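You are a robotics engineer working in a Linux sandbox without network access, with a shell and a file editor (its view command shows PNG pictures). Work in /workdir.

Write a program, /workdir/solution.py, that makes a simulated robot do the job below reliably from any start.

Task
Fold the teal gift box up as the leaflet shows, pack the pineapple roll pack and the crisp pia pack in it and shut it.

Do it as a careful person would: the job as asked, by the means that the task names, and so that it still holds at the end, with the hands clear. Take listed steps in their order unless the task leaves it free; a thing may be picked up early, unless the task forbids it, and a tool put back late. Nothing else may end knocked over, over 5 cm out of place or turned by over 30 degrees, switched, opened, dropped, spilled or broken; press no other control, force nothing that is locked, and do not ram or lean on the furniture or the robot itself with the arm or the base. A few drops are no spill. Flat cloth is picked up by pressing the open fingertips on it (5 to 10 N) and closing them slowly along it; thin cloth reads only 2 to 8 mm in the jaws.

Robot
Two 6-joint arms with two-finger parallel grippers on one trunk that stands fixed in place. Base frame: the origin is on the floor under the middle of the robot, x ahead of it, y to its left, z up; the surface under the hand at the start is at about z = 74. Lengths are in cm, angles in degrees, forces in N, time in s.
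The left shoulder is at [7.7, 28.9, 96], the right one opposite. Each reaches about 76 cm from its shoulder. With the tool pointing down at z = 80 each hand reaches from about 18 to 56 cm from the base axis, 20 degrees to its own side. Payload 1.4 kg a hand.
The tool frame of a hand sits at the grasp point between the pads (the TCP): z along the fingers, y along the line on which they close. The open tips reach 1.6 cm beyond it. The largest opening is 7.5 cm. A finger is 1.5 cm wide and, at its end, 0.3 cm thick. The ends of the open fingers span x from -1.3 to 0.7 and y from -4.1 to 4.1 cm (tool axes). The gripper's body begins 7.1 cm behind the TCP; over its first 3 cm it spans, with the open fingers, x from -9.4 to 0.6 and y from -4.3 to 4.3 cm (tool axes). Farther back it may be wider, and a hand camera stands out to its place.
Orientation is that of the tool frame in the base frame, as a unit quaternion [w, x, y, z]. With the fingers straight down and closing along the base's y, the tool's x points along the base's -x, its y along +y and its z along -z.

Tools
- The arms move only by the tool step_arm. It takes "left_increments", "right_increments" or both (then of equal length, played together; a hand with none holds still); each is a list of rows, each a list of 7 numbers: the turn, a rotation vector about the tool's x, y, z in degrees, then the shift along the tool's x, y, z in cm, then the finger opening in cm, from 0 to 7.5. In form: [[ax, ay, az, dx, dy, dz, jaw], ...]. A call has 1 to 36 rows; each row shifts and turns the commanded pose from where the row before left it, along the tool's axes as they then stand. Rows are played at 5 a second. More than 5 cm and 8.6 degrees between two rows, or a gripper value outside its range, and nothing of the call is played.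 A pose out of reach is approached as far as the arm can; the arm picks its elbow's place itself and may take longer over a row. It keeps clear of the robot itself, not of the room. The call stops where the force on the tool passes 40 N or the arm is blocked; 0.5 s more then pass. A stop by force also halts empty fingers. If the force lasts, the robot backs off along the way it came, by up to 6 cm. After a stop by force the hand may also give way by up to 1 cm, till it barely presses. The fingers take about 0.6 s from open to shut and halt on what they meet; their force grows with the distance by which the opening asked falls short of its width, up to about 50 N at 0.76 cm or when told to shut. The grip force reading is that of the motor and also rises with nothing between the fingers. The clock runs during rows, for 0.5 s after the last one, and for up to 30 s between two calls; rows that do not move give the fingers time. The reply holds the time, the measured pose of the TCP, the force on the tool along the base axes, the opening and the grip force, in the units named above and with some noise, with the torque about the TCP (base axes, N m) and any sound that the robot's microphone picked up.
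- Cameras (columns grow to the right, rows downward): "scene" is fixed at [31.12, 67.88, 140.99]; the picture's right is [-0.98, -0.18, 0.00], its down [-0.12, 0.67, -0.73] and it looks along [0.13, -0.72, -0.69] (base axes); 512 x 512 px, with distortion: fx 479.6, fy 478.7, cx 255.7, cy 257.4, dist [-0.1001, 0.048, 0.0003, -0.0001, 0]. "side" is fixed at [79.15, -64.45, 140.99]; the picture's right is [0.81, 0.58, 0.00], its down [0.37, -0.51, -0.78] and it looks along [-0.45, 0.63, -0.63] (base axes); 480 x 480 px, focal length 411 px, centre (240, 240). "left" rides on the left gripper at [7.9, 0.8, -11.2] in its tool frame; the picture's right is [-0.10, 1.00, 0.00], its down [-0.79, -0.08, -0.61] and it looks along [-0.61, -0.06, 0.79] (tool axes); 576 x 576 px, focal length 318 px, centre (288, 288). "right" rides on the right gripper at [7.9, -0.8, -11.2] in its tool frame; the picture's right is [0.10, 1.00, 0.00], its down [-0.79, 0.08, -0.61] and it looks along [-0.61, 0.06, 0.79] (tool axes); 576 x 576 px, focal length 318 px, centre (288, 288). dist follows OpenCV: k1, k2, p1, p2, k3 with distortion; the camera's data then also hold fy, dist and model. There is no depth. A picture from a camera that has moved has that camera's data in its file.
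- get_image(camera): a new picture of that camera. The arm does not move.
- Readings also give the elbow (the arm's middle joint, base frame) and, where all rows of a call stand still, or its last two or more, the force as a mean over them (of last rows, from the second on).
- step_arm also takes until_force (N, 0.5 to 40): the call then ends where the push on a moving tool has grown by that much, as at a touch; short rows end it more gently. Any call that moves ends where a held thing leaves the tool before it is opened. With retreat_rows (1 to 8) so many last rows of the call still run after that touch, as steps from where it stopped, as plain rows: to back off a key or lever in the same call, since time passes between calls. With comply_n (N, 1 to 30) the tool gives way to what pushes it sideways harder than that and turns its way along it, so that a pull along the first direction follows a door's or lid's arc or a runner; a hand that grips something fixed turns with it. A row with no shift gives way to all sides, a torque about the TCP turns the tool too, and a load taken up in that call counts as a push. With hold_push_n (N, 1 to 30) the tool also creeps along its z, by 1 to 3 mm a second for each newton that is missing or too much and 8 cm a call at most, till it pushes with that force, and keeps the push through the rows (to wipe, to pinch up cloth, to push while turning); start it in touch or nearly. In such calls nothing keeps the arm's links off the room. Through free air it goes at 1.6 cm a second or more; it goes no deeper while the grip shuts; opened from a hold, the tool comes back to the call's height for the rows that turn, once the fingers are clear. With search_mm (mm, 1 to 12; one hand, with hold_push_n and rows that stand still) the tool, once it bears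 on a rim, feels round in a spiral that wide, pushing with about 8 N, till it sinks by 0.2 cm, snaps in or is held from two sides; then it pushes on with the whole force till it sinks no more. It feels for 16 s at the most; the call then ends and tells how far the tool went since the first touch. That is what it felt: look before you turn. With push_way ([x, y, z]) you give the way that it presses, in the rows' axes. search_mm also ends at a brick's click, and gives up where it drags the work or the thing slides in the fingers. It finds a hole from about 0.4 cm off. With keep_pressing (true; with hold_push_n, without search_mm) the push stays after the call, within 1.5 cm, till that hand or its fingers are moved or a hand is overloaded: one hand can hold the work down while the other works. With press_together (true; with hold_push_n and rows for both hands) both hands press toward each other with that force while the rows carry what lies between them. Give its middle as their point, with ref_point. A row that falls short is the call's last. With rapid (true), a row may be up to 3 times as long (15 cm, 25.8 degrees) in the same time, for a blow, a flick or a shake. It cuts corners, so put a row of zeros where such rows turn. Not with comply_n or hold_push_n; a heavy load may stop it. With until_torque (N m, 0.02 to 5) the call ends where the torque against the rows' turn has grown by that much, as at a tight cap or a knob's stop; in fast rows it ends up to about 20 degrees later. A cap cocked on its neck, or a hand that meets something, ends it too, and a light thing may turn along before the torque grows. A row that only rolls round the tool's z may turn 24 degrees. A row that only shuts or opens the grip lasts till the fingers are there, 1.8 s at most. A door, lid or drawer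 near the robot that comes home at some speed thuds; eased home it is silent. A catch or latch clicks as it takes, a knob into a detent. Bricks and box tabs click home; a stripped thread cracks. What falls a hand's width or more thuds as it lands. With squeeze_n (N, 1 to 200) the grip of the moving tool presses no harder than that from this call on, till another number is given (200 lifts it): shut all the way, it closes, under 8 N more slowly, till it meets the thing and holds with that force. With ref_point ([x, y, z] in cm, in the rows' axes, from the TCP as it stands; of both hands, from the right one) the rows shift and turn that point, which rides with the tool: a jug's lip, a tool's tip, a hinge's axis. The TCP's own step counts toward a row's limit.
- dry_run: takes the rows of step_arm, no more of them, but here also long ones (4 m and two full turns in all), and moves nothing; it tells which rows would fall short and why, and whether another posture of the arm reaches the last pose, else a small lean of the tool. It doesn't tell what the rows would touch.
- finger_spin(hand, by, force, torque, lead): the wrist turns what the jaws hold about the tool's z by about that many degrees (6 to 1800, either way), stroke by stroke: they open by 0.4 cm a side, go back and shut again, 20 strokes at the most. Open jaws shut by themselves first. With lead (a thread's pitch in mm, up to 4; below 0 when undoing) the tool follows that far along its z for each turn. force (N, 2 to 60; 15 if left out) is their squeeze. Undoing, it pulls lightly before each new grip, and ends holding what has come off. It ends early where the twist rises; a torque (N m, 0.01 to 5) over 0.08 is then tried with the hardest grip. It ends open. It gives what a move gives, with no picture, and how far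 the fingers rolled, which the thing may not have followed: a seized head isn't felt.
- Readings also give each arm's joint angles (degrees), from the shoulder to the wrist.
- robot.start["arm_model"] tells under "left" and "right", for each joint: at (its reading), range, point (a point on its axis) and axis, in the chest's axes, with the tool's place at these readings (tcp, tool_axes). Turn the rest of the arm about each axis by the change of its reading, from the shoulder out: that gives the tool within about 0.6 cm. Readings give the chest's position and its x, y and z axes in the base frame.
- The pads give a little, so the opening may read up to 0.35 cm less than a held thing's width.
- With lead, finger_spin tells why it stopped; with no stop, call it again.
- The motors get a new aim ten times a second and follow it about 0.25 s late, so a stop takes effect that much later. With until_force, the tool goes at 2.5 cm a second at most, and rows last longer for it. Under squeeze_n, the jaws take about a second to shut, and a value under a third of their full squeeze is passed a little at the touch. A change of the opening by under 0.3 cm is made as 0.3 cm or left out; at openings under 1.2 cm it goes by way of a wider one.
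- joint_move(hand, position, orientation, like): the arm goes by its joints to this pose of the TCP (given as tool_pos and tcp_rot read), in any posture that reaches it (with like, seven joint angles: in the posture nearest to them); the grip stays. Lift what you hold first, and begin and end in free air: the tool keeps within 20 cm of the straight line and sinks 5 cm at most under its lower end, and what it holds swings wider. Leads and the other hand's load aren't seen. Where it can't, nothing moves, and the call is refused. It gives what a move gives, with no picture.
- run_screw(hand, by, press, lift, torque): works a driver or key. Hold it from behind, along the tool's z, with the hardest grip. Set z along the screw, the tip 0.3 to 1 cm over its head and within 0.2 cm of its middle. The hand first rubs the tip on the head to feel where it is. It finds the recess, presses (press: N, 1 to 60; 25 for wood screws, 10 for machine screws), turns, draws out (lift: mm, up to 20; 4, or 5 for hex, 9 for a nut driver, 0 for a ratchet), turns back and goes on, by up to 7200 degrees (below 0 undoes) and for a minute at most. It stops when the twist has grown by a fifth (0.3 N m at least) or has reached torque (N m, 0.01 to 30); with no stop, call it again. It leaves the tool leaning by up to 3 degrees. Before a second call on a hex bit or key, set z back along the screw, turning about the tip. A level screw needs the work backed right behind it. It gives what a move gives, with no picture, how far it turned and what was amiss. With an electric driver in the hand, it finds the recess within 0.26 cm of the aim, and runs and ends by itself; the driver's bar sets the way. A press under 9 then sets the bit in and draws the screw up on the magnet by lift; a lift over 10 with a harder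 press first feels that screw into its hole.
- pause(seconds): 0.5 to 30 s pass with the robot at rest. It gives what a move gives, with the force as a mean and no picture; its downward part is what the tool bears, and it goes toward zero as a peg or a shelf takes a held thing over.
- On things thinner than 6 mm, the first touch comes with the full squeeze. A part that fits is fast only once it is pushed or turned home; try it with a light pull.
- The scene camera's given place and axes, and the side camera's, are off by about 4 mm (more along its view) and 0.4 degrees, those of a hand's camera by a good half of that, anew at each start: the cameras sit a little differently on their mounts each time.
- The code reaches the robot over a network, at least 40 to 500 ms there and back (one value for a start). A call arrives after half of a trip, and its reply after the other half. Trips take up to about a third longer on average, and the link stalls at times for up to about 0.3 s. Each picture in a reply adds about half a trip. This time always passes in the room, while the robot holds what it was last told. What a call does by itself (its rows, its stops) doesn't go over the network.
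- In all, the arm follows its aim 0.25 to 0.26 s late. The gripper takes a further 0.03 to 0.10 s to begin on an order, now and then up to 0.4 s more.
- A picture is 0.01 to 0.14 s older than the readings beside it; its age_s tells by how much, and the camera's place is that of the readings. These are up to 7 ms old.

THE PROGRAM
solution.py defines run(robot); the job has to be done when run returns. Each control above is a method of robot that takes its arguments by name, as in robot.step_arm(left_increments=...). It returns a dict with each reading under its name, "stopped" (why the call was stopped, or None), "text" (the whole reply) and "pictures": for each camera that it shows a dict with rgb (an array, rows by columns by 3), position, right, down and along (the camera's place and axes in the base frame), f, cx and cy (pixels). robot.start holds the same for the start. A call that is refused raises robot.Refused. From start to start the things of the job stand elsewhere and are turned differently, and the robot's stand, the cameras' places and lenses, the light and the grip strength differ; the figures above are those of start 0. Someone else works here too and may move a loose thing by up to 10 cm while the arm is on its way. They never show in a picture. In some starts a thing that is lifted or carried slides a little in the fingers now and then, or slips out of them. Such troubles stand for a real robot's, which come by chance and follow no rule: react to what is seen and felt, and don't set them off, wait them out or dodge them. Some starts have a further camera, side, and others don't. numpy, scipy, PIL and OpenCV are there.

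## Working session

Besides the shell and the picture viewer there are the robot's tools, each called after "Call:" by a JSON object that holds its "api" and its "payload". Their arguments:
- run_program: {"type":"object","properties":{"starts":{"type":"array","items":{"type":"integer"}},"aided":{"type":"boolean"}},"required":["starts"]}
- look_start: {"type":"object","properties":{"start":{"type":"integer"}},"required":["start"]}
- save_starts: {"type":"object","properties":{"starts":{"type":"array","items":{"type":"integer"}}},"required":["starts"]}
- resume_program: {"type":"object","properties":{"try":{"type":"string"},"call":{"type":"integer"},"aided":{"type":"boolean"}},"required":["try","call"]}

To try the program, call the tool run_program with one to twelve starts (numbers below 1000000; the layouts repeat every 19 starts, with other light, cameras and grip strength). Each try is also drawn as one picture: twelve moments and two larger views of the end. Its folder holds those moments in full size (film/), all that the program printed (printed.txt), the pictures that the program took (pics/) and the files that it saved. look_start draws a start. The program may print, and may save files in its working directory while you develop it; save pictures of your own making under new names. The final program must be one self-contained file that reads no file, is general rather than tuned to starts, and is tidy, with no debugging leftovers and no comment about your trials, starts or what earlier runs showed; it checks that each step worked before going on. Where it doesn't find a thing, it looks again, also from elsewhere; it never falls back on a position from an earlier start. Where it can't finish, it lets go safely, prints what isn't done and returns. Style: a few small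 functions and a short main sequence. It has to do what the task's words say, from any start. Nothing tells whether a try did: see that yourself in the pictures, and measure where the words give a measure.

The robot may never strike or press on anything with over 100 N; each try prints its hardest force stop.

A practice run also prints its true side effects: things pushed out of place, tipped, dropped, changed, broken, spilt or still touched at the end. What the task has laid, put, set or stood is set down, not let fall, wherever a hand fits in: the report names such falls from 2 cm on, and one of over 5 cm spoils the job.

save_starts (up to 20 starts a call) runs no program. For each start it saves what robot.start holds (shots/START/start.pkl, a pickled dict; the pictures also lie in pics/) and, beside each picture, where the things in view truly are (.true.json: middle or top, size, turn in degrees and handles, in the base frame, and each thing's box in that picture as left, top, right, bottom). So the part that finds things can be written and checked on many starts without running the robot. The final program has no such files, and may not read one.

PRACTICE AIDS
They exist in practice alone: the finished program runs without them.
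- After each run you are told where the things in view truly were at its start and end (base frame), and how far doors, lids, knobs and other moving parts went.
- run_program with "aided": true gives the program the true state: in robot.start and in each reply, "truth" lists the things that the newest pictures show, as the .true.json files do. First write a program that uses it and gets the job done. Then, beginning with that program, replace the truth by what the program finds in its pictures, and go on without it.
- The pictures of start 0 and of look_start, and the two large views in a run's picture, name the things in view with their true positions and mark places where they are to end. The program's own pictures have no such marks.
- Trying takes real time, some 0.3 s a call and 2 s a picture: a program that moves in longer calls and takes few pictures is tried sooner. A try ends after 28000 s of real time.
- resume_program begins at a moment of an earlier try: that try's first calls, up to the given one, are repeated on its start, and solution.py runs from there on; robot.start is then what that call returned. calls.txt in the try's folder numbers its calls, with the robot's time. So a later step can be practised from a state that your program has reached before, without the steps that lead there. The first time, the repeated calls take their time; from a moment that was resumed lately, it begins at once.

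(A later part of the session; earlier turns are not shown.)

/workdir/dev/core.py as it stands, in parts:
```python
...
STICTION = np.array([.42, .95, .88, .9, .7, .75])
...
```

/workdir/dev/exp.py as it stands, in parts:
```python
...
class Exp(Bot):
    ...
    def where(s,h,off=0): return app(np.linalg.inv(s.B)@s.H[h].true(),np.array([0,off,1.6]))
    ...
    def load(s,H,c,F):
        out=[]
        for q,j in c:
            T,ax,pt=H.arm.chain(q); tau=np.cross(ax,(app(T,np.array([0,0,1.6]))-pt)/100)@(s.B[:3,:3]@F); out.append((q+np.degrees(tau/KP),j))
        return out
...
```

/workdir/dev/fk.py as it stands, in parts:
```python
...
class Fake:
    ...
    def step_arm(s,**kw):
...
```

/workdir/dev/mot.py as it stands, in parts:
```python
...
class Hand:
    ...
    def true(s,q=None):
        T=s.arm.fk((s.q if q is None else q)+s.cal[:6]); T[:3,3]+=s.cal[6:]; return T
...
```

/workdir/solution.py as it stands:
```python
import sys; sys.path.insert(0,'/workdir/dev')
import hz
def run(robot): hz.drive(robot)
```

```bash
cd /workdir; dev/lg 093 park_packs 'XXX' | head -120
```

```text
--- start14
== park_packs @28 t=39.7
#32 seek_pack:113 find_pack yellow [61.1 30.5 74. -20.4] true [61.5 30.3 74.9 -22. 0. ]
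#36 seek_pack:113 find_pack red [43. -22.6 74. 22.3] true [43.2 -22.9 74.9 22. 0. ]
#40 seek_pack:113 find_pack red [43. -22.6 74. 22.3] true [43.2 -22.9 74.9 22. 0. ]
#43 take_pack:141 fit_pack red [42.6 -22.4 74. 22.3] true [43.2 -22.9 74.9 22. 0. ]
#55 seek_pack:113 find_pack red None true [37.7 -39.9 74.9 0. 0. ]
#60 seek_pack:113 find_pack red [37.6 -40.2 74. 0. ] true [37.7 -39.9 74.9 0. 0. ]
#64 seek_pack:113 find_pack yellow [61. 30.6 74. -24. ] true [61.5 30.3 74.9 -22. 0. ]
#68 take_pack:141 fit_pack yellow [60.9 30.3 74. -23.2] true [61.5 30.3 74.9 -22. 0. ]
#80 seek_pack:113 find_pack yellow [37.1 39.2 74. 0. ] true [37.9 39.3 74.9 0. 0. ]
== set_up @80 t=98.2
#81 set_up:234 [43.3 5.6 -18. ] d[-0.6 0. 0. ] q0.91
#86 slide:184 [43.4 5.8 -18.1] d[-0.5 0.2 -0.1] q0.89
#99 slide:199 [40.4 2.8 -8.1] d[-0.3 0.1 -0.1] q0.90
#104 slide:184 [40.3 2.9 -8. ] d[-0.4 0.2 -0. ] q0.90
#116 slide:199 [40.3 2.2 -8.7] d[-0.3 0.2 0.3] q0.88
#121 slide:184 [40.3 2.3 -8.6] d[-0.3 0.3 0.4] q0.88
#133 slide:199 [40.4 2.1 -8.2] d[-0.3 0.2 -0.2] q0.88
#138 slide:184 [40.4 2.2 -8.1] d[-0.3 0.3 -0.1] q0.88
#150 slide:199 [40.3 1.8 -7.2] d[-0.3 0.2 -0.2] q0.88
#155 slide:184 [40.3 1.9 -7.2] d[-0.3 0.3 -0.2] q0.88
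#167 slide:199 [40.5 1.7 -6.5] d[-0.3 0.2 0.5] q0.89
#172 slide:184 [40.5 1.7 -6.5] d[-0.3 0.2 0.5] q0.89
#182 slide:199 [40.5 1.5 -6. ] d[-0.3 0.2 0. ] q0.89
== STOP could not slide the blank into place
--- start15
== park_packs @28 t=36.8
#32 seek_pack:113 find_pack yellow [26.4 33.7 74. -0.8] true [26.5 34.2 74.9 0. 0. ]
#36 seek_pack:113 find_pack red [36.8 -29.8 74. 18.7] true [37. -29.8 74.9 -163. 0. ]
#40 seek_pack:113 find_pack red [36.8 -29.8 74. 18.7] true [37. -29.8 74.9 -163. 0. ]
#43 take_pack:141 fit_pack red None true [30.7 -23. 74.9 -162. 0. ]
#48 seek_pack:113 find_pack red [30.9 -23.2 74. 19.4] true [30.7 -23. 74.9 -162. 0. ]
#50 take_pack:141 fit_pack red [30.6 -22.9 74. 17.6] true [30.7 -23. 74.9 -162. 0. ]
#61 seek_pack:113 find_pack red [38.4 -40.2 74. 7.2] true [38.4 -40. 74.9 -179. 0. ]
#65 seek_pack:113 find_pack yellow None true [26.5 34.2 74.9 0. 0. ]
#70 seek_pack:113 find_pack yellow [26.3 33.8 74. 0.8] true [26.5 34.2 74.9 0. 0. ]
#73 take_pack:141 fit_pack yellow [26.3 33.9 74. -1. ] true [26.5 34.2 74.9 0. 0. ]
#85 seek_pack:113 find_pack yellow [37.4 39.6 74. 0. ] true [37.7 40.1 74.9 0. 0. ]
== set_up @85 t=92.9
#86 set_up:234 [29.3 -1.1 -31.8] d[-0.2 -0.3 0.2] q0.89
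#91 slide:184 [29.4 -1.1 -31.8] d[-0.1 -0.3 0.2] q0.89
#106 slide:199 [29.3 -0.2 -2.1] d[-0. -0.2 -0.1] q0.88
== lift_flaps @110 t=123.1
#112 lever:215 [29.2 -0.3 -2.3] d[-0.1 -0.3 -0.3] q0.89
#124 lever:222 [29.3 -0.2 -2.1] d[-0. -0.2 -0.1] q0.89 LW=21.
#132 lift_back:252 [29.2 -0.1 -2. ] d[-0.1 -0.1 0. ] q0.90 LW=21
#147 lift_back:264 [29.4 -0.2 -3. ] d[-0.1 -0.2 -0. ] q0.91 B=41 LW=26.
#156 push_on:278 [33.8 -4.1 -13.5] d[1.3 -3.9 -12.5] tilt 37.0 q0.48 B=41/36 LW=26.
#165 push_on:278 [38.5 -2.2 -80.5] d[6.6 -2. -78.5] tilt 36.0 q0.58 B=41/36 LW=26.
#170 lever:215 [38.5 0.4 -91.4] d[6.6 0.6 -89.4] tilt 36.0 q0.62 B=39/36 LW=26.
#182 lever:222 [34.1 2. -114.2] d[3.6 2.3 -112.2] q0.57 F=16/0 B=39. LW=26.
#187 lever:215 [34.2 2.1 -114. ] d[3.7 2.4 -112. ] q0.61 F=16/0 B=39. LW=26.
#198 lever:222 [38.8 2.4 -106.8] d[8. 2.8 -107.8] q0.59 F=30/0 B=43/38 LO=1/15 LW=26.
#207 pry:224 [35.2 4.9 -106.2] d[4.4 5.3 -107.2] q0.53 F=10 B=5 LO=1/15 LW=61/25
#215 pry:224 [35.3 4.9 -105.9] d[4.5 5.3 -106.9] q0.53 F=8 B=5 LO=1/15 LW=66/25
#223 pry:224 [35.6 5.9 -104.1] d[4.8 6.3 -105.1] q0.55 F=19 LO=2/15 LW=71/25
#231 pry:224 [38.1 6.6 -109. ] d[7.3 7. -110. ] q0.56 F=36 LO=2/15 LW=78/25
#239 pry:224 [35.7 6. -104.1] d[4.9 6.4 -105.1] q0.54 F=21 LO=2/15 LW=72/25
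#247 pry:224 [35.9 7.3 -104.1] d[5.1 7.7 -105.1] q0.56 F=34 LO=2/15 LW=69/25
== STOP could not lift the right inner flap
--- start7
== park_packs @28 t=37.3
#32 seek_pack:113 find_pack yellow None true [41.9 35.2 74.9 -12. 0. ]
#37 seek_pack:113 find_pack yellow [42. 35.3 74. -12. ] true [41.9 35.2 74.9 -12. 0. ]
#41 seek_pack:113 find_pack red [41.6 -30.3 74. 68.4] true [41.4 -30.2 74.9 67. 0. ]
#45 seek_pack:113 find_pack red [41.6 -30.3 74. 68.4] true [41.4 -30.2 74.9 67. 0. ]
#49 take_pack:141 fit_pack red [41.4 -30.2 74. 67.6] true [41.4 -30.2 74.9 67. 0. ]
#64 seek_pack:113 find_pack red [41.7 -30.1 74. 67.6] true [41.4 -30.1 74.9 67. 0. ]
#66 take_pack:141 fit_pack red None true [41.4 -30.1 74.9 67. 0. ]
#71 seek_pack:113 find_pack red None true [41.4 -30.1 74.9 67. 0. ]
#76 seek_pack:113 find_pack red [41.7 -30. 74. 67.2] true [41.4 -30.1 74.9 67. 0. ]
#78 take_pack:141 fit_pack red [41.3 -30.1 74. 65.4] true [41.4 -30.1 74.9 67. 0. ]
#93 seek_pack:113 find_pack red None true [41.3 -30. 74.9 66. 0. ]
#98 seek_pack:113 find_pack red None true [41.3 -30. 74.9 66. 0. ]
#103 seek_pack:113 find_pack red None true [41.3 -30. 74.9 66. 0. ]
#108 seek_pack:113 find_pack red None true [41.3 -30. 74.9 66. 0. ]
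#113 park_packs:170 [48.1 6.7 -67.4] d[-0.1 0.3 0.6] q0.91
#120 seek_pack:113 find_pack red None true [41.3 -30. 74.9 66. 0. ]
#125 seek_pack:113 find_pack red None true [41.3 -30. 74.9 66. 0. ]
#130 seek_pack:113 find_pack red None true [41.3 -30. 74.9 66. 0. ]
#135 seek_pack:113 find_pack red None true [41.3 -30. 74.9 66. 0. ]
== STOP the crisp pia pack is not to be seen
```

```bash
cd /workdir; dev/ll 093 7 45 92; echo; dev/ll 093 14 40 56 | grep -v seek; dev/ll 093 15 49 60 | grep -v seek
```

```text
#45 seek_pack:113 find_pack red [41.6 -30.3 74 68.4] true [41.4 -30.2 74.9 67 0]
46 take_pack:138 R at [32.7 -21.3 3.9] err [-0.1 -0.2 -0.1] w 7.49/0 F [0 0 1] gap 0.6
47 take_pack:139 R at [32.6 -20.8 4.1] err [0.4 0.1 0.1] w 7.49/0 F [0 -1 -1] gap 1.5
48 take_pack:139 R at [32.6 -21.3 4] err [-0.1 -0.1 0] w 7.49/0 F [-2 2 0] gap 0.2
#49 take_pack:141 fit_pack red [41.4 -30.2 74 67.6] true [41.4 -30.2 74.9 67 0]
50 take_pack:143 R at [32.2 -21.5 0.4] err [-0.2 0.1 -0.1] w 7.49/0 F [0 0 1] gap 0.7
51 grip_gently:126 R at [32.2 -21.5 0.5] err [-0.2 0.1 0] w 5.79/0 F [0 -2 1] gap 0.7
52 grip_gently:127 R at [32.2 -21.4 0.4] err [-0.2 0.1 -0.1] w 5.06/0 F [-1 -1 2] gap 0.7
53 grip_gently:126 R at [32.2 -21.4 0.4] err [-0.2 0.1 -0.1] w 5.76/0 F [1 0 1] gap 0.7
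54 grip_gently:127 R at [32.2 -21.4 0.4] err [-0.2 0.1 -0.1] w 5.06/0 F [0 -1 2] gap 0.7
55 grip_gently:126 R at [32.2 -21.5 0.3] err [-0.2 0.1 -0.2] w 5.76/0 F [0 0 2] gap 0.6
56 grip_gently:127 R at [32.1 -21.6 0.2] err [-0.3 0.1 -0.3] w 4.86/0 F [0 -1 2] gap 0.5
57 grip_gently:126 R at [32.1 -21.5 0.2] err [-0.3 0.1 -0.3] w 5.76/0 F [0 0 1] gap 0.5
58 grip_gently:127 R at [32.1 -21.5 0.2] err [-0.3 0.1 -0.3] w 5.06/0 F [-2 -1 1] gap 0.5
59 take_pack:147 R at [32.1 -21.5 0.2] err [-0.3 0.1 -0.3] w 7.46/0 F [-2 0 2] gap 0.5
60 take_pack:148 R at [32.7 -21 12.3] err [0.2 -0.1 0.3] w 7.46/0 F [0 0 -2] gap 0.8
#64 seek_pack:113 find_pack red [41.7 -30.1 74 67.6] true [41.4 -30.1 74.9 67 0]
65 take_pack:138 R at [32.4 -21.1 4.1] err [-0.1 -0.1 0.1] w 7.46/0 F [0 0 2] gap 0.9
#66 take_pack:141 fit_pack red None true [41.4 -30.1 74.9 67 0]
67 take_pack:148 R at [32.3 -20.9 12.3] err [0 0.1 0.3] w 7.46/0 F [0 -1 -1] gap 0.8
#71 seek_pack:113 find_pack red None true [41.4 -30.1 74.9 67 0]
72 seek_pack:111 L at [-28 -1.7 17.7] err [-0.1 -0.2 -0.3] w 0.00/41 F [-4 0 -1] gap 0.9 R at [31 -26.1 18.1] err [-0.1 0 0.1] w 7.46/0 F [-1 -2 -2] gap 1.0
#76 seek_pack:113 find_pack red [41.7 -30 74 67.2] true [41.4 -30.1 74.9 67 0]
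77 take_pack:138 R at [32.3 -21 4] err [-0.1 0 0] w 7.46/0 F [0 1 1] gap 0.7
#78 take_pack:141 fit_pack red [41.3 -30.1 74 65.4] true [41.4 -30.1 74.9 67 0]
79 take_pack:143 R at [32.2 -21.6 0.6] err [-0.3 -0.1 0.1] w 7.46/0 F [0 1 2] gap 0.9
80 grip_gently:126 R at [32.2 -21.6 0.6] err [-0.2 -0.1 0.1] w 5.74/0 F [0 0 1] gap 0.9
81 grip_gently:127 R at [32.2 -21.6 0.6] err [-0.2 -0.1 0.1] w 5.06/0 F [-1 0 2] gap 0.9
82 grip_gently:126 R at [32.2 -21.6 0.5] err [-0.2 -0.1 0] w 5.74/0 F [0 0 2] gap 0.8
83 grip_gently:127 R at [32.1 -21.7 0.4] err [-0.3 -0.1 -0.1] w 5.06/0 F [-1 1 1] gap 0.7
84 grip_gently:126 R at [32.1 -21.7 0.4] err [-0.3 -0.1 -0.1] w 5.74/0 F [-1 1 1] gap 0.7
85 grip_gently:127 R at [32.1 -21.7 0.4] err [-0.3 -0.1 -0.1] w 4.86/0 F [-1 1 2] gap 0.7
86 grip_gently:126 R at [32.1 -21.7 0.4] err [-0.3 -0.1 -0.1] w 5.76/0 F [-1 1 0] gap 0.7
87 grip_gently:127 R at [32.1 -21.7 0.4] err [-0.3 -0.1 -0.1] w 4.86/0 F [-1 1 1] gap 0.7
88 take_pack:147 R at [32.1 -21.7 0.4] err [-0.3 -0.1 -0.1] w 7.46/0 F [-1 0 1] gap 0.7
89 take_pack:148 R at [32.4 -20.8 12.4] err [0.2 0 0.4] w 7.46/0 F [-1 0 -2] gap 0.9

41 take_pack:138 R at [7.3 -28.3 3.9] err [-0.2 -0.1 -0.1] w 7.50/0 F [1 0 2] gap 0.7
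42 take_pack:139 R at [7.6 -28 4] err [0.2 0.1 0] w 7.50/0 F [0 -1 2] gap 0.9
#43 take_pack:141 fit_pack red [42.6 -22.4 74 22.3] true [43.2 -22.9 74.9 22 0]
44 take_pack:143 R at [6.8 -28.3 0.5] err [-0.3 -0.1 0] w 7.50/0 F [0 -1 2] gap 0.6
45 take_pack:144 R at [7.3 -27.9 0.6] err [0.3 0.1 0.1] w 7.50/0 F [-2 -1 2] gap 0.9
46 grip_gently:126 R at [7.4 -27.7 0.7] err [0.5 0.2 0.2] w 5.79/0 F [-4 -2 2] gap 0.7
47 grip_gently:127 R at [7.4 -27.7 0.7] err [0.5 0.2 0.2] w 5.15/2 F [-2 0 1] gap 0.7
48 park:165 R at [7.8 -45.9 1.6] err [-0.1 -0.2 -0.3] w 5.15/2 F [-2 1 0] gap 0.6
49 park:166 R at [7.4 -45.9 0.4] err [-0.5 0 0] w 5.15/2 F [-2 1 5] gap 0.9
50 park:167 R at [7.4 -45.8 0.4] err [-0.4 0.1 0] w 7.50/0 F [0 1 -1] gap 0.9
51 withdraw:51 R at [0.5 -31.2 20] err [0.2 0.1 0] w 0.00/43 F [-3 -1 -3] gap 0.4
49 take_pack:138 R at [12 -19.2 4] err [-0.2 0 0] w 7.50/0 F [0 -1 2] gap 0.6
#50 take_pack:141 fit_pack red [30.6 -22.9 74 17.6] true [30.7 -23 74.9 -162 0]
51 take_pack:143 R at [11.6 -19.1 0.5] err [-0.1 0 0] w 7.50/0 F [0 -1 2] gap 0.6
52 grip_gently:126 R at [11.6 -19.1 0.3] err [-0.1 0 -0.2] w 5.80/0 F [0 -1 2] gap 0.5
53 grip_gently:127 R at [11.6 -19.1 0.3] err [-0.2 0 -0.2] w 5.07/8 F [-1 -1 3] gap 0.5
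54 park:165 R at [27 -29.6 2] err [0.1 -0.4 0.1] w 5.07/9 F [-4 2 0] gap 0.2
55 park:166 R at [26.9 -29.7 0.4] err [0 -0.4 0] w 5.07/9 F [1 0 3] gap 1.0
56 park:167 R at [26.9 -29.7 0.3] err [0 -0.4 -0.1] w 7.47/0 F [1 0 3] gap 0.9
57 withdraw:51 R at [16.3 -17 20.2] err [0.2 0 0.2] w 0.00/39 F [4 0 1] gap 0.5
```

View /workdir/runs/093_start7/film.png

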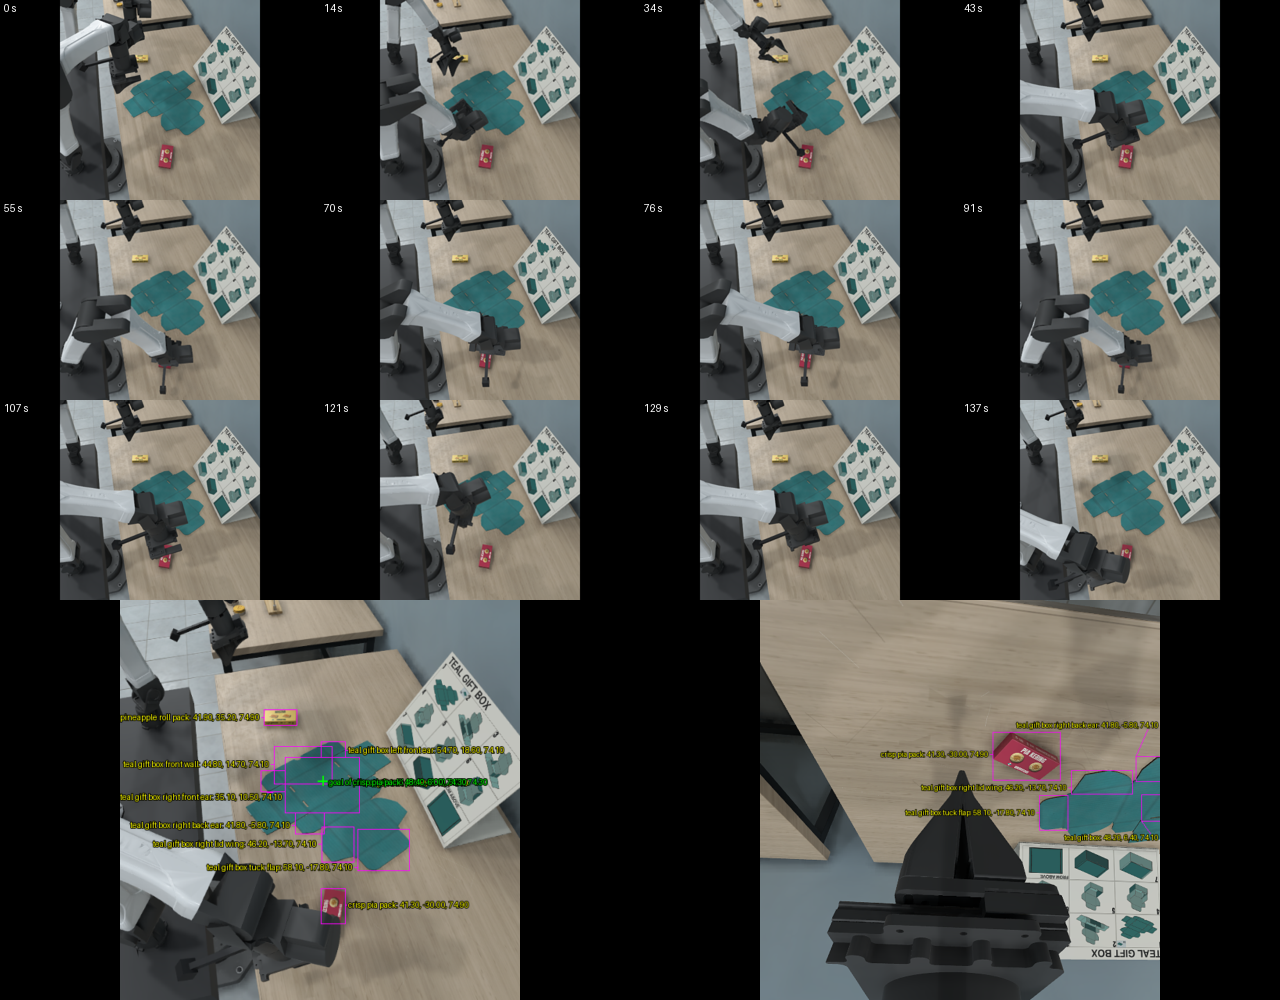

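```bash
cd /workdir; ls runs | grep -E '^09[0-3]'; for d in runs/092_*; do echo $d; ls $d; head -c 2500 $d/printed.txt; done; ls runs/089*; 
```

```text
090_start14
090_start15
090_start7
091_start14
091_start15
091_start7
092_start14
093_start14
093_start15
093_start7
runs/092_start14
calls.txt
film
film.png
printed.txt
solution.py
5.6/0.0 5.25 200 5.3/0.0 5.3/0.0 5.3/0.0 5.3/0.0 5.3/0.0
5.6/0.1 5.2 200 5.21/0.0 5.21/0.1 5.21/0.1 5.21/0.1 5.21/0.0
6.19/0.2 5.2 200 5.21/0.0 5.21/0.1 5.21/0.0 5.21/0.1 5.21/0.1
5.6/0.1 5.17 200 5.21/0.1 5.21/0.0 5.21/0.0 5.21/0.1 5.21/0.0
5.83/0.1 5.1 2 5.15/2.0 5.05/6.8 5.11/2.7 5.04/6.3 5.17/2.3
5.81/0.0 5.0 2 5.11/2.6 5.15/2.3 4.98/6.4 5.11/1.7 5.02/5.1
5.81/0.0 5.08 3 5.0/5.0 5.11/1.3 5.02/4.7 5.11/0.7 5.02/4.8
6.19/0.2 0 2 5.07/2.8 5.04/3.4 5.07/2.6 5.0/6.2 5.0/6.2
calls.txt
film.png
printed.txt
solution.py
```

```bash
cd /workdir; cat runs/092_start14/solution.py; cat runs/089*/printed.txt | head -40; cat runs/089*/solution.py | tail -20
```

```text
def run(robot):
    def g(j,s,n=2):
        r=robot.step_arm(right_increments=n*[[0,0,0,0,0,0,j]],squeeze_n=s); return f"{r['right_width']}/{r['right_gripper_force']}"
    for a,j,s in (5.6,5.25,200),(5.6,5.2,200),(6.2,5.2,200),(5.6,5.17,200),(5.8,5.1,2),(5.8,5.0,2),(5.8,5.08,3),(6.2,0,2):
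        o=[]
        for i in range(5): w=g(a,200); o.append(g(j,s))
        print(w,j,s,*o)
5.6 3 54.1 5.7 0.0 []
5.05 3 55.7 5.15 2.4 []
4.7 3 57.1 5.15 2.4 []
0 3 58.4 5.15 2.3 []
0 4 59.8 4.79 8.0 []
0 5 61.1 4.79 7.6 []
0 6 62.5 4.79 8.1 []
0 7 63.9 4.79 7.9 []
0 8 65.2 4.79 7.4 []
0 10 66.5 4.79 7.3 []
0 12 67.9 4.79 7.7 []
0 15 69.3 4.52 8.7 []
0 18 70.7 4.16 14.1 []
0 22 72.0 3.57 16.8 []
def run(robot):
    def g(j,s,n=3):
        r=robot.step_arm(right_increments=n*[[0,0,0,0,0,0,j]],squeeze_n=s); print(j,s,r['clock'],r['right_width'],r['right_gripper_force'],[l for l in r['text'].split('\n') if 'heard' in l])
    g(5.6,3); g(5.05,3); g(4.7,3); g(0,3)
    for s in 4,5,6,7,8,10,12,15,18,22: g(0,s)
```

```bash
cd /workdir; grep -hE "grip_gently|take_pack.* w [45]\.|park:.* w [45]\." runs/09[01]_start*/log.txt runs/088_start*/log.txt | sed -E 's/at \[.*\] w/w/; s/ F .*//' | awk '{print $1,$3,$4,$5,$6}' | tr '\n' ';' | cut -c1-3000; echo; python3 - <<'E'
import json,glob
for n in range(19):
    T={t['name']:t for f in glob.glob(f'/workdir/shots/{n}/pics/*.true.json') for t in json.load(open(f))['things']}
    print(n,T['crisp pia pack'].get('size'),T['pineapple roll pack'].get('size'),end=' | ')
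E
ls runs/093_start7/pics | grep right.png | tr '\n' ' '
```

```text
46 take_pack>grip_gently:103 R w 5.70;47 take_pack>grip_gently:106 R w 5.30;48 take_pack>grip_gently:109 R w 5.79;49 take_pack>grip_gently:106 R w 5.15;50 park_packs>park:145 R w 5.15;51 park_packs>park:146 R w 5.15;72 take_pack>grip_gently:103 L w 5.87;73 take_pack>grip_gently:106 L w 4.43;! take_pack>grip_gently:106 stopped in row;74 park_packs>park:145 L w 4.43;75 park_packs>park:146 L w 4.43;52 take_pack>grip_gently:103 R w 5.68;53 take_pack>grip_gently:106 R w 5.28;54 take_pack>grip_gently:109 R w 5.79;55 take_pack>grip_gently:106 R w 5.38;56 take_pack>grip_gently:109 R w 5.79;57 take_pack>grip_gently:106 R w 5.13;58 park_packs>park:145 R w 5.13;59 park_packs>park:146 R w 5.15;81 take_pack>grip_gently:103 L w 5.88;82 take_pack>grip_gently:106 L w 4.51;! take_pack>grip_gently:106 stopped in row;83 park_packs>park:145 L w 4.49;84 park_packs>park:146 L w 4.51;50 take_pack>grip_gently:103 R w 5.89;51 take_pack>grip_gently:106 R w 5.10;52 park_packs>park:145 R w 5.10;53 park_packs>park:146 R w 5.10;69 take_pack>grip_gently:103 L w 5.70;70 take_pack>grip_gently:106 L w 4.64;71 park_packs>park:145 L w 4.64;72 park_packs>park:146 L w 4.64;45 take_pack>grip_gently:104 R w 5.60/0;46 take_pack>grip_gently:105 R w 5.04/7;47 park_packs>park:143 R w 5.04/7;48 park_packs>park:144 R w 5.04/6;70 take_pack>grip_gently:104 L w 5.60/0;71 take_pack>grip_gently:105 L w 4.54/2;! take_pack>grip_gently:105 stopped in row;72 take_pack>grip_gently:105 L w 4.54/3;73 park_packs>park:143 L w 4.54/3;74 park_packs>park:144 L w 4.54/2;46 take_pack>grip_gently:104 R w 5.60/0;47 take_pack>grip_gently:105 R w 5.06/9;48 park_packs>park:143 R w 5.06/9;49 park_packs>park:144 R w 5.06/9;71 take_pack>grip_gently:104 L w 5.53/0;72 take_pack>grip_gently:105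 L w 4.68/3;73 park_packs>park:143 L w 4.67/2;74 park_packs>park:144 L w 4.68/3;50 take_pack>grip_gently:104 R w 5.58/0;51 take_pack>grip_gently:105 R w 5.20/1;52 take_pack>grip_gently:104 R w 5.60/0;53 take_pack>grip_gently:105 R w 5.14/2;! take_pack>grip_gently:105 stopped in row;54 park_packs>park:143 R w 5.14/2;55 park_packs>park:144 R w 5.15/4;72 take_pack>grip_gently:104 L w 5.57/0;73 take_pack>grip_gently:105 L w 4.61/3;! take_pack>grip_gently:105 stopped in row;74 park_packs>park:143 L w 4.61/3;75 park_packs>park:144 L w 4.61/3;51 park>take_pack:95 R w 5.16;52 park_packs>park:116 R w 5.16;53 park_packs>park:117 R w 5.16;69 park>take_pack:95 L w 4.13;70 park_packs>park:116 L w 4.13;71 park_packs>park:117 L w 4.13;45 park>take_pack:95 R w 4.12;46 park>take_pack:95 R w 5.08;47 park_packs>park:116 R w 5.08;48 park_packs>park:117 R w 5.08;62 park>take_pack:95 L w 4.28;63 park_packs>park:116 L w 4.28;64 park_packs>park:117 L w 4.28;50 park>take_pack:95 R w 5.10;51 park_packs>park:116 R w 5.10;52 park_packs>park:117 R w 5.10;68 park>take_pack:95 L w 4.61;69 park_packs>park:116 L w 4.61;70 park_packs>park:117 L w 4.62;

0 [10.0, 5.2, 1.8] [10.0, 5.2, 1.8] | 1 [10.0, 5.2, 1.8] [10.0, 5.2, 1.8] | 2 [10.0, 5.2, 1.8] [10.0, 5.2, 1.8] | 3 [10.0, 5.2, 1.8] [10.0, 5.2, 1.8] | 4 [10.0, 5.2, 1.8] [10.0, 5.2, 1.8] | 5 [10.0, 5.2, 1.8] [10.0, 5.2, 1.8] | 6 [10.0, 5.2, 1.8] [10.0, 5.2, 1.8] | 7 [10.0, 5.2, 1.8] [10.0, 5.2, 1.8] | 8 [10.0, 5.2, 1.8] [10.0, 5.2, 1.8] | 9 [10.0, 5.2, 1.8] [10.0, 5.2, 1.8] | 10 [10.0, 5.2, 1.8] [10.0, 5.2, 1.8] | 11 [10.0, 5.2, 1.8] [10.0, 5.2, 1.8] | 12 [10.0, 5.2, 1.8] [10.0, 5.2, 1.8] | 13 [10.0, 5.2, 1.8] [10.0, 5.2, 1.8] | 14 [10.0, 5.2, 1.8] [10.0, 5.2, 1.8] | 15 [10.0, 5.2, 1.8] [10.0, 5.2, 1.8] | 16 [10.0, 5.2, 1.8] [10.0, 5.2, 1.8] | 17 [10.0,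 5.2, 1.8] [10.0, 5.2, 1.8] | 18 [10.0, 5.2, 1.8] [10.0, 5.2, 1.8] | 000_right.png 003_right.png 007_right.png 012_right.png 016_right.png 019_right.png 023_right.png 027_right.png 030_right.png 034_right.png 039_right.png 043_right.png 047_right.png 054_right.png 070_right.png 074_right.png 078_right.png 083_right.png 088_right.png 103_right.png 108_right.png 113_right.png 118_right.png 127_right.png 131_right.png 136_right.png 141_right.png 146_right.png 
```

```bash
cd /workdir; cat dev/ovl.py; dev/py -c "
import cv2,numpy as np
I=[cv2.imread(f'/workdir/runs/093_start7/pics/{n}_right.png') for n in ('054','074','088')]
cv2.imwrite('/tmp/a.png',np.hstack(I))" 2>&1 | tail -3; cat dev/py; sed -n 48,60p runs/093_start7/calls.txt | cut -c1-200
```

```text
from sight import *
import sight
def overlay(T,v,state=None,size=None):
    state=T.state if state is None else state
    im=v.lens['rgb'].copy(); rims=T.rims(state); im[(v.clear==0)&(v.evidence==0)]//=2
    for u in v.edges[:,:2]: im[tuple(np.clip(u[::-1].round().astype(int),0,len(im)-1))]=(255,255,0)
    for u in v.silhouette(rims)[1]: cv2.circle(im,u.round().astype(int),1,(255,0,0),-1)
    return cv2.resize(im,(size,size),interpolation=cv2.INTER_AREA) if size else im
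def sheet(ims,cols=4):
    ims=ims+[0*ims[0]]*(-len(ims)%cols); cv2.imwrite('/tmp/a.png',np.vstack([np.hstack(ims[i:i+cols]) for i in range(0,len(ims),cols)])[...,::-1])
class Still:
    def __init__(s,start): s.start=start
#!/bin/bash
PYTHONPATH=$PYTHONPATH:/workdir/dev OMP_NUM_THREADS=1 python3 "$@"
48 52.0 s step_arm
49 52.2 s get_image
50 54.0 s step_arm
51 55.3 s step_arm
52 57.4 s step_arm
53 58.6 s step_arm
54 60.2 s step_arm
55 61.5 s step_arm
56 63.2 s step_arm
57 64.5 s step_arm
58 66.9 s step_arm
59 68.5 s step_arm
60 70.3 s step_arm
```

View /tmp/a.png

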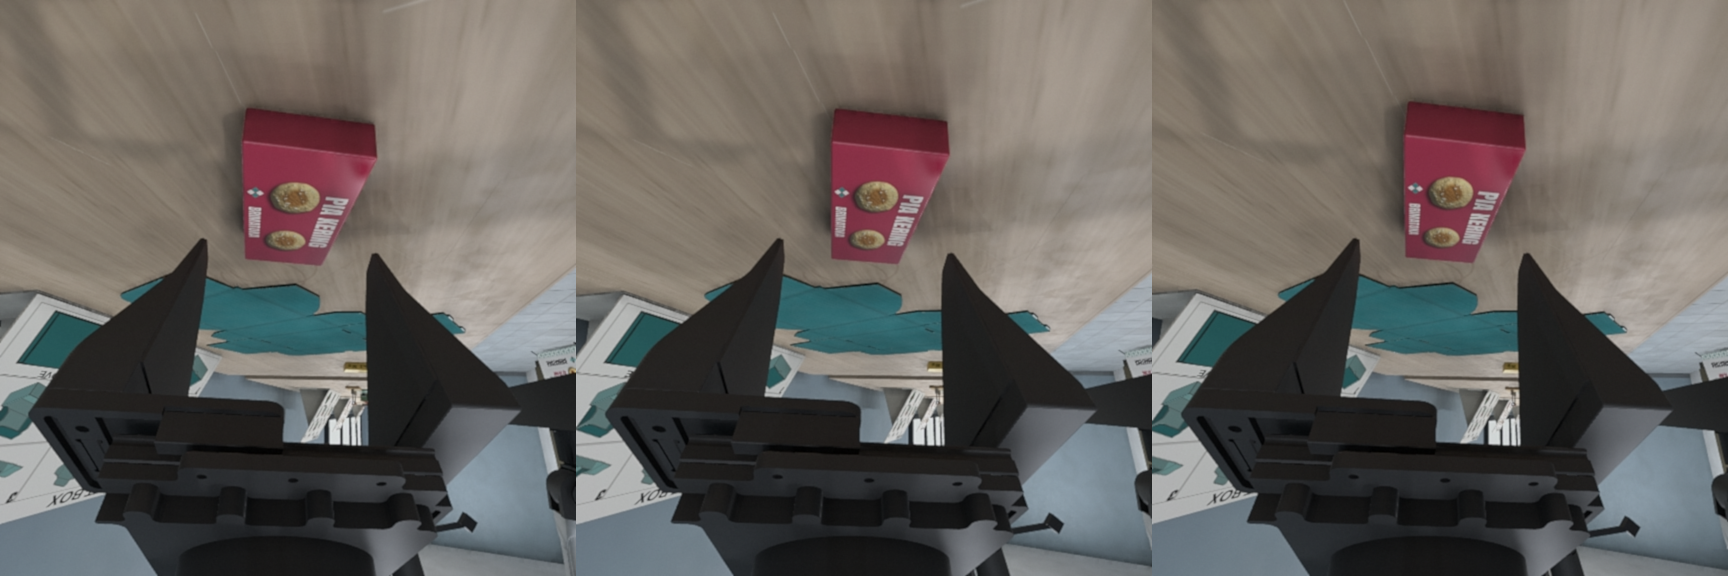

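```bash
cd /workdir; cp solution.py dev/stub.py; cat > solution.py <<'E'
def run(robot):
    def g(j,s=200,n=2,h='left'):
        rows=[[0,0,0,0,0,0,x] for x in (j if isinstance(j,tuple) else n*[j])]
        r=robot.step_arm(**{h+'_increments':rows},squeeze_n=s); return f"{j}>{r[h+'_width']}"+(f"/{r[h+'_gripper_force']}" if h=='right' else '')
    print(*[g(j) for j in (7.5,6.66,5.13,6.0,5.15,6.0,5.16,7.5,5.14,5.14,5.64,5.14,7.5,(6.33,5.14,5.14),7.5,(5.47,5.47,5.14,5.14),.44,5.14,1.04,5.14)])
    for s in 20,5,1: print(s,*[g(j,s,3) for j in (7.5,6.66,5.13,6.0,5.15,7.5,5.74,5.14)])
    print(*[g(j,h='right') for j in (5.8,5.2,5.8,5.1,5.8,5.1,7.5,5.1,5.5,5.1,5.8,5.0,5.8,5.1,5.8,4.9,5.8,5.1,5.8,4.8)])
E
```

```text
(no output)
```

Call:
{"api": "resume_program", "payload": {"try": "093_start7", "call": 51}}

```text
start 7: the program ran to its end; ended at 150 s after 64 calls; force stops 0; side effects: gift pia is still touched; picture: runs/094_start7/film.png
truly, at the start (base frame, cm): teal gift box middle [48.2, 6.4, 74.1], turned -158.0 degrees; pineapple roll pack middle [41.9, 35.2, 74.9], turned -12.0 degrees; teal gift box inside top [48.4, 6.0, 74.3], turned -158.0 degrees; crisp pia pack middle [41.4, -30.2, 74.9], turned 67.0 degrees; teal gift box right front ear middle [35.1, 10.5, 74.1], turned to -0.0 degrees (shut 90.0, open 0.0); teal gift box front wall middle [44.8, 14.7, 74.1], turned to 0.0 degrees (shut 90.0, open 0.0); teal gift box right inner wall middle [31.5, -0.5, 74.1], turned to 0.0 degrees (shut 90.0, open 0.0); teal gift box right wall top middle [34.5, 0.8, 74.1], turned to 0.0 degrees (shut 90.0, open 0.0); teal gift box right outer wall middle [37.7, 2.1, 74.1], turned to -0.0 degrees (shut 90.0, open 0.0); teal gift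 box right back ear middle [41.8, -5.8, 74.1], turned to 0.0 degrees (shut 90.0, open 0.0); teal gift box left front ear middle [54.7, 18.6, 74.1], turned to -0.0 degrees (shut 90.0, open 0.0); teal gift box right lid wing middle [46.2, -13.7, 74.1], turned to 0.0 degrees (shut 90.0, open 0.0); teal gift box left outer wall middle [58.8, 10.7, 74.1], turned to -0.0 degrees (shut 90.0, open 0.0); teal gift box back wall middle [51.6, -1.9, 74.1], turned to -0.0 degrees (shut 90.0, open 0.0); teal gift box left wall top middle [61.9, 12.0, 74.1], turned to 0.0 degrees (shut 90.0, open 0.0); teal gift box lid middle [55.0, -10.0, 74.1], turned to -0.0 degrees (shut 90.0, open 0.0)
truly, at the end (base frame, cm): teal gift box middle [48.2, 6.4, 74.1], turned -158.0 degrees; pineapple roll pack middle [41.9, 35.2, 74.9], turned -12.0 degrees; teal gift box inside top [48.4, 6.0, 74.3], turned -158.0 degrees; crisp pia pack middle [41.4, -30.1, 74.9], turned 66.0 degrees; teal gift box right lid wing middle [46.2, -13.7, 74.1], turned to 0.0 degrees (shut 90.0, open 0.0); teal gift box tuck flap middle [58.1, -17.8, 74.1], turned to -0.0 degrees (shut 90.0, open 0.0); teal gift box right back ear middle [41.8, -5.8, 74.1], turned to 0.0 degrees (shut 90.0, open 0.0); teal gift box lid middle [55.0, -10.0, 74.1], turned to -0.0 degrees (shut 90.0, open 0.0); teal gift box front wall middle [44.8, 14.7, 74.1], turned to 0.0 degrees (shut 90.0, open 0.0); teal gift box right front ear middle [35.1, 10.5, 74.1], turned to -0.0 degrees (shut 90.0, open 0.0); teal gift box left front ear middle [54.7, 18.6, 74.1], turned to -0.0 degrees (shut 90.0, open 0.0); teal gift box back wall middle [51.6, -1.9, 74.1], turned to -0.0 degrees (shut 90.0, open 0.0); teal gift box right inner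 wall middle [31.5, -0.5, 74.1], turned to 0.0 degrees (shut 90.0, open 0.0); teal gift box right wall top middle [34.5, 0.8, 74.1], turned to 0.0 degrees (shut 90.0, open 0.0); teal gift box right outer wall middle [37.7, 2.1, 74.1], turned to -0.0 degrees (shut 90.0, open 0.0); teal gift box left lid wing middle [63.7, -6.5, 74.1], turned to 0.0 degrees (shut 90.0, open 0.0)
truly, parts that move: teal gift box right front ear turns from 90 (shut) to 0 (open) degrees: -0 at the start, -0 to -0 on the way, -0 at the end; teal gift box front wall turns from 90 (shut) to 0 (open) degrees: 0 at the start, 0 to 0 on the way, 0 at the end; teal gift box right inner wall turns from 90 (shut) to 0 (open) degrees: 0 at the start, 0 to 0 on the way, 0 at the end; teal gift box right wall top turns from 90 (shut) to 0 (open) degrees: 0 at the start, 0 to 0 on the way, 0 at the end; teal gift box right outer wall turns from 90 (shut) to 0 (open) degrees: -0 at the start, -0 to -0 on the way, -0 at the end; teal gift box right back ear turns from 90 (shut) to 0 (open) degrees: 0 at the start, 0 to 0 on the way, 0 at the end; teal gift box left front ear turns from 90 (shut) to 0 (open) degrees: -0 at the start, -0 to -0 on the way, -0 at the end; teal gift box right lid wing turns from 90 (shut) to 0 (open) degrees: 0 at the start, 0 to 0 on the way, 0 at the end
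7.5>7.5 6.66>6.7 5.13>5.1 6.0>6.0 5.15>5.2 6.0>6.0 5.16>5.2 7.5>7.5 5.14>5.1 5.14>5.1 5.64>5.6 5.14>5.1 7.5>7.5 (6.33, 5.14, 5.14)>5.1 7.5>7.5 (5.47, 5.47, 5.14, 5.14)>5.1 0.44>0.5 5.14>5.14 1.04>1.02 5.14>5.18
20 7.5>7.49 6.66>6.59 5.13>5.14 6.0>6.05 5.15>5.15 7.5>7.46 5.74>5.66 5.14>5.1
5 7.5>7.5 6.66>6.59 5.13>5.1 6.0>6.02 5.15>5.1 7.5>7.5 5.74>5.7 5.14>4.99
1 7.5>7.5 6.66>6.59 5.13>5.1 6.0>6.0 5.15>4.99 7.5>7.5 5.74>5.7 5.14>5.1
5.8>5.79/0.1 5.2>5.2/0.1 5.8>5.79/0.1 5.1>5.14/2.6 5.8>5.84/0.0 5.1>5.06/9.6 7.5>7.5/0.0 5.1>5.14/2.7 5.5>5.54/0.1 5.1>5.06/9.1 5.8>5.74/0.1 5.0>5.04/9.9 5.8>5.84/0.1 5.1>5.06/8.2 5.8>5.74/0.0 4.9>5.02/10.1 5.8>5.82/0.0 5.1>5.06/8.7 5.8>5.74/0.1 4.8>4.9/6.4
```

```bash
cd /workdir; cp dev/stub.py solution.py
dev/ll 093 14 84 118
```

```text
85 slide:183 L at [13 10.7 8.3] err [-0.1 -0.2 0.3] w 0.00/38 F [-5 3 0] gap 0.8 R at [13.1 -10.8 8.3] err [0.1 0.2 0.3] w 0.00/44 F [-5 -3 1] gap 0.6
#86 slide:184 [43.4 5.8 -18.1] d[-0.5 0.2 -0.1] q0.89
90 slide:186 L at [13.2 10.9 0.1] err [0 -0.1 0.6] w 0.00/39 F [0 -1 2] gap 1.8 R at [13.1 -10.9 0.1] err [0 0.1 0.6] w 0.00/43 F [0 -1 6] gap 1.6
91 slide:190 L at [12.9 10.5 0.1] err [0.3 0.4 -0.1] w 0.00/39 F [0 1 3] gap 1.3 R at [13.1 -10 0.6] err [0.4 -0.2 0.4] w 0.00/43 F [-3 -2 1] gap 0.8
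92 slide:193 L at [12.5 8.9 0.2] err [0.4 0.1 0.1] w 0.00/38 F [4 -1 -1] gap 0.8 R at [12.3 -8.7 0.6] err [0.1 -0.1 0.5] w 0.00/44 F [-4 -3 2] gap 0.8
93 slide:193 L at [11.4 8.2 0.3] err [0.6 0.3 0.2] w 0.00/39 F [6 0 -1] gap 1.1 R at [13.3 -9.6 0.4] err [0.3 -0.2 0.5] w 0.00/43 F [-2 -1 2] gap 1.0
94 slide:193 L at [10.1 7.1 0.3] err [0.7 0.2 0.4] w 0.00/39 F [5 -2 -1] gap 1.1 R at [13.8 -10.2 0.3] err [0.3 0 0.6] w 0.00/43 F [0 0 3] gap 1.7
95 slide:193 L at [8.8 6.1 0.3] err [1 0.4 0.5] w 0.00/39 F [5 -2 0] gap 1.5 R at [14.3 -10.7 0.3] err [0.5 0.1 0.7] w 0.00/43 F [2 1 1] gap 1.5
96 slide:197 L at [8.7 6 0.2] err [0.9 0.3 0.3] w 0.00/39 F [6 0 2] gap 3.6
97 slide:197 R at [14.3 -10.7 0.2] err [0.4 0.1 0.6] w 0.00/43 F [0 0 3] gap 3.1
98 slide:198 L at [8.3 7.7 7.8] err [-0.3 0.1 -0.2] w 0.00/38 F [0 0 -2] gap 1.6 R at [15.1 -12.2 7.8] err [0 0 -0.2] w 0.00/43 F [-1 0 -2] gap 1.6
#99 slide:199 [40.4 2.8 -8.1] d[-0.3 0.1 -0.1] q0.90
103 slide:183 L at [13 11.2 8.2] err [0 0.2 0.2] w 0.00/38 F [-4 0 0] gap 0.8 R at [12.9 -11.2 7.5] err [-0.2 -0.2 -0.5] w 0.00/43 F [5 2 -2] gap 0.9
#104 slide:184 [40.3 2.9 -8] d[-0.4 0.2 0] q0.90
108 slide:186 L at [13 11.1 0] err [-0.1 0.1 0.5] w 0.00/39 F [-2 0 4] gap 1.4 R at [12.9 -11.1 0] err [-0.2 -0.1 0.5] w 0.00/43 F [-1 -2 4] gap 1.4
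109 slide:190 L at [13 10.6 0.1] err [0.3 0.6 -0.1] w 0.00/39 F [1 1 4] gap 1.5 R at [12.8 -9.9 0.5] err [0.1 0 0.3] w 0.00/44 F [-4 -2 1] gap 0.8
110 slide:193 L at [12.9 10.2 0.2] err [0.9 1.4 0.1] w 0.00/38 F [2 1 0] gap 2.1 R at [12.2 -8.6 0.4] err [0.1 0.1 0.3] w 0.00/43 F [-3 -1 1] gap 0.8
111 slide:193 L at [12.4 8.4 0.3] err [0.5 0.4 0.1] w 0.00/38 F [-1 1 0] gap 1.2 R at [13.7 -9.3 0.4] err [0.1 0 0.5] w 0.00/43 F [-4 -1 2] gap 0.9
112 slide:193 L at [12.3 7.5 0.2] err [0.5 0.2 0.1] w 0.00/38 F [-2 1 0] gap 0.8 R at [15.2 -9.8 0.4] err [0.4 0.1 0.6] w 0.00/43 F [-5 -2 3] gap 0.7
113 slide:197 L at [12.1 7.3 0.2] err [0.3 0.1 0.1] w 0.00/39 F [-2 2 0] gap 0.9
114 slide:197 R at [15 -9.6 0.3] err [0.3 0.3 0.5] w 0.00/44 F [0 0 4] gap 2.2
115 slide:198 L at [12.2 9.3 7.9] err [-0.2 -0.1 -0.1] w 0.00/39 F [-1 1 -3] gap 1.6 R at [15.4 -11.3 7.7] err [0.1 0 -0.3] w 0.00/43 F [-1 0 -3] gap 1.7
#116 slide:199 [40.3 2.2 -8.7] d[-0.3 0.2 0.3] q0.88
```

View /workdir/runs/093_start14/film.png

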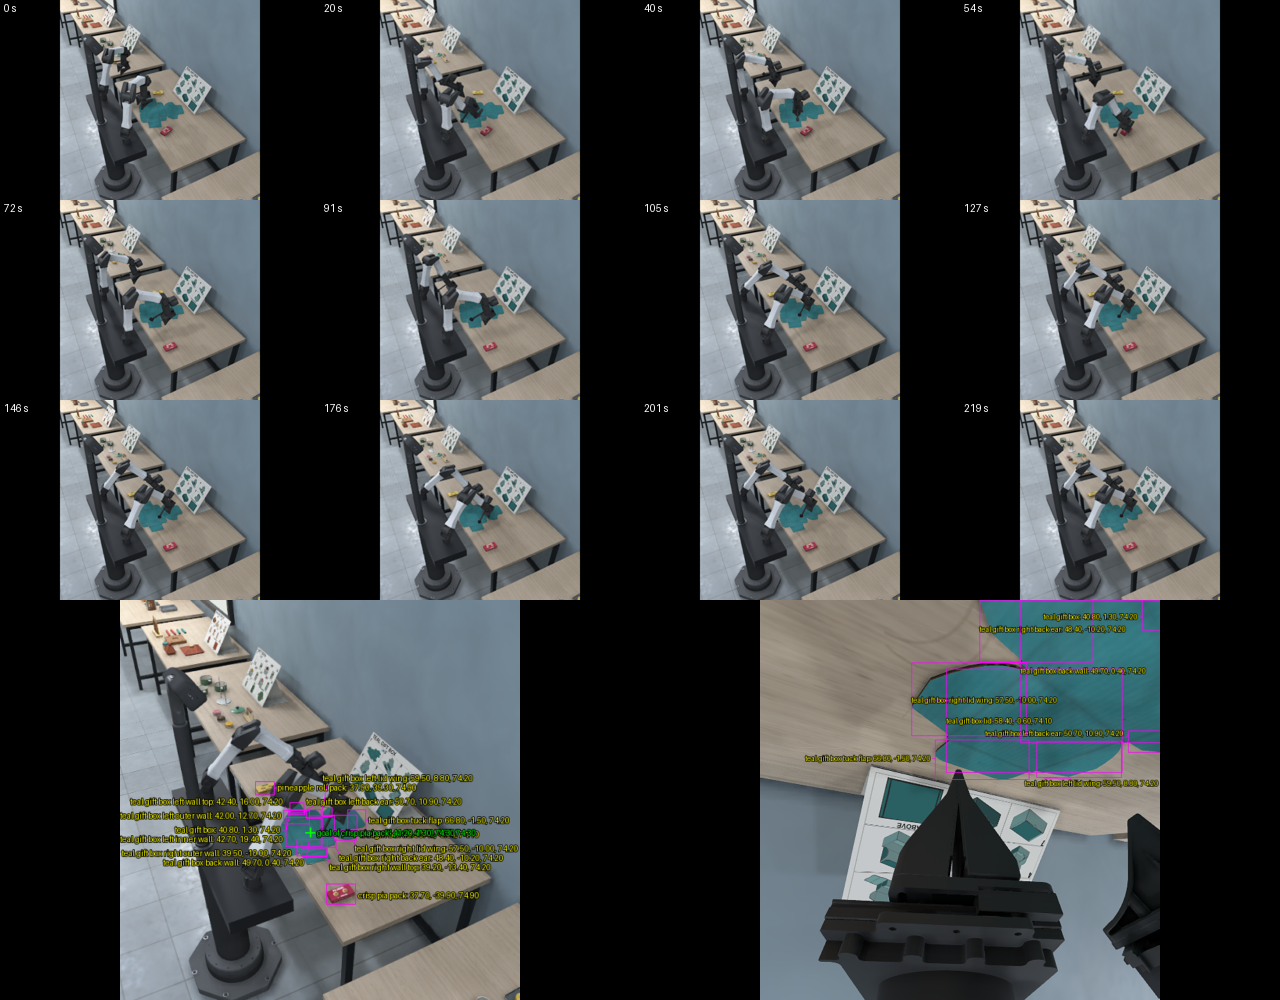

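```bash
cd /workdir; cat > dev/kin.py <<'E'
import sys,pickle,glob
from core import *
np.set_printoptions(precision=2,suppress=True,linewidth=200)
def load(d):
    f=open(d+'/kin.pkl','rb'); o=[]
    while 1:
        try: o.append(pickle.load(f))
        except EOFError: return o
if __name__=='__main__':
  for d in sorted(glob.glob(f'/workdir/runs/{sys.argv[1]}_*')):
    K=load(d)
    for side in 'left','right':
        R=[k for k in K if k[1]==side and any(s in k[2] for s in('survey','withdraw','seek_pack','take_pack:138','take_pack:148','slide:183','slide:198','lever:214'))]
        E=np.array([k[4]-k[3] for k in R]); D=np.array([k[5] for k in R]); T=np.array([k[6] for k in R])
        print(d[-8:],side,len(R))
        for sg in 1,-1:
            M=np.where(D*sg>.9*STICTION,E-T,np.nan); print('  ',sg,np.nanmedian(M,0),'sd',np.nanstd(M,0),np.sum(~np.isnan(M),0))
E
dev/py dev/kin.py 093 2>/dev/null
```

```text
_start14 left 23
   1 [ 0.19 -0.51 -0.   -0.4   0.01  0.2 ] sd [0.13 0.28 0.19 0.32 0.11 0.18] [ 6 13  6 10  5  5]
   -1 [-0.1  -0.13  0.36 -0.07 -0.24 -0.05] sd [0.14 0.21 0.21 0.33 0.25 0.41] [17  9 17 12 18  9]
_start14 right 23
   1 [ 0.05  0.05 -0.06 -0.07  0.33  0.19] sd [0.13 0.24 0.24 0.27 0.38 0.25] [11  9 10 16  6  6]
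   -1 [ 0.01  0.57 -0.06  0.48 -0.12 -0.33] sd [0.15 0.37 0.32 0.29 0.11 0.18] [11 13 13  6  5 10]
_start15 left 17
   1 [ 0.2  -0.08  0.02  0.01  0.25  0.1 ] sd [0.23 0.38 0.28 0.26 0.27 0.19] [7 9 7 7 9 7]
   -1 [-0.12 -0.34  0.27  0.1   0.03 -0.03] sd [0.24 0.35 0.38 0.2  0.17 0.15] [9 8 9 8 8 9]
_start15 right 26
   1 [-0.02 -0.1   0.1  -0.17  0.04  0.33] sd [0.24 0.51 0.31 0.43 0.14 0.27] [14 17 15 12 16 14]
   -1 [-0.09 -0.21  0.23  0.09  0.04 -0.29] sd [0.22 0.46 0.61 0.16 0.21 0.4 ] [12  9 10 13  9 10]
3_start7 left 16
   1 [-0.07  0.09 -0.02  0.13  0.06  0.26] sd [0.24 0.41 0.17 0.37 0.13 0.29] [ 6 10  6  7  9  9]
   -1 [ 0.04 -0.21 -0.02 -0.04  0.09 -0.32] sd [0.33 0.32 0.58 0.36 0.27 0.23] [10  5 10  6  7  6]
3_start7 right 23
   1 [ 0.01 -0.15  0.04  0.27  0.25  0.14] sd [0.21 0.27 0.17 0.37 0.18 0.24] [11 13  9 12 11 12]
   -1 [-0.05 -0.27 -0.06  0.23 -0.05 -0.38] sd [0.16 0.31 0.37 0.39 0.14 0.18] [11  9 14  9 12 11]
```

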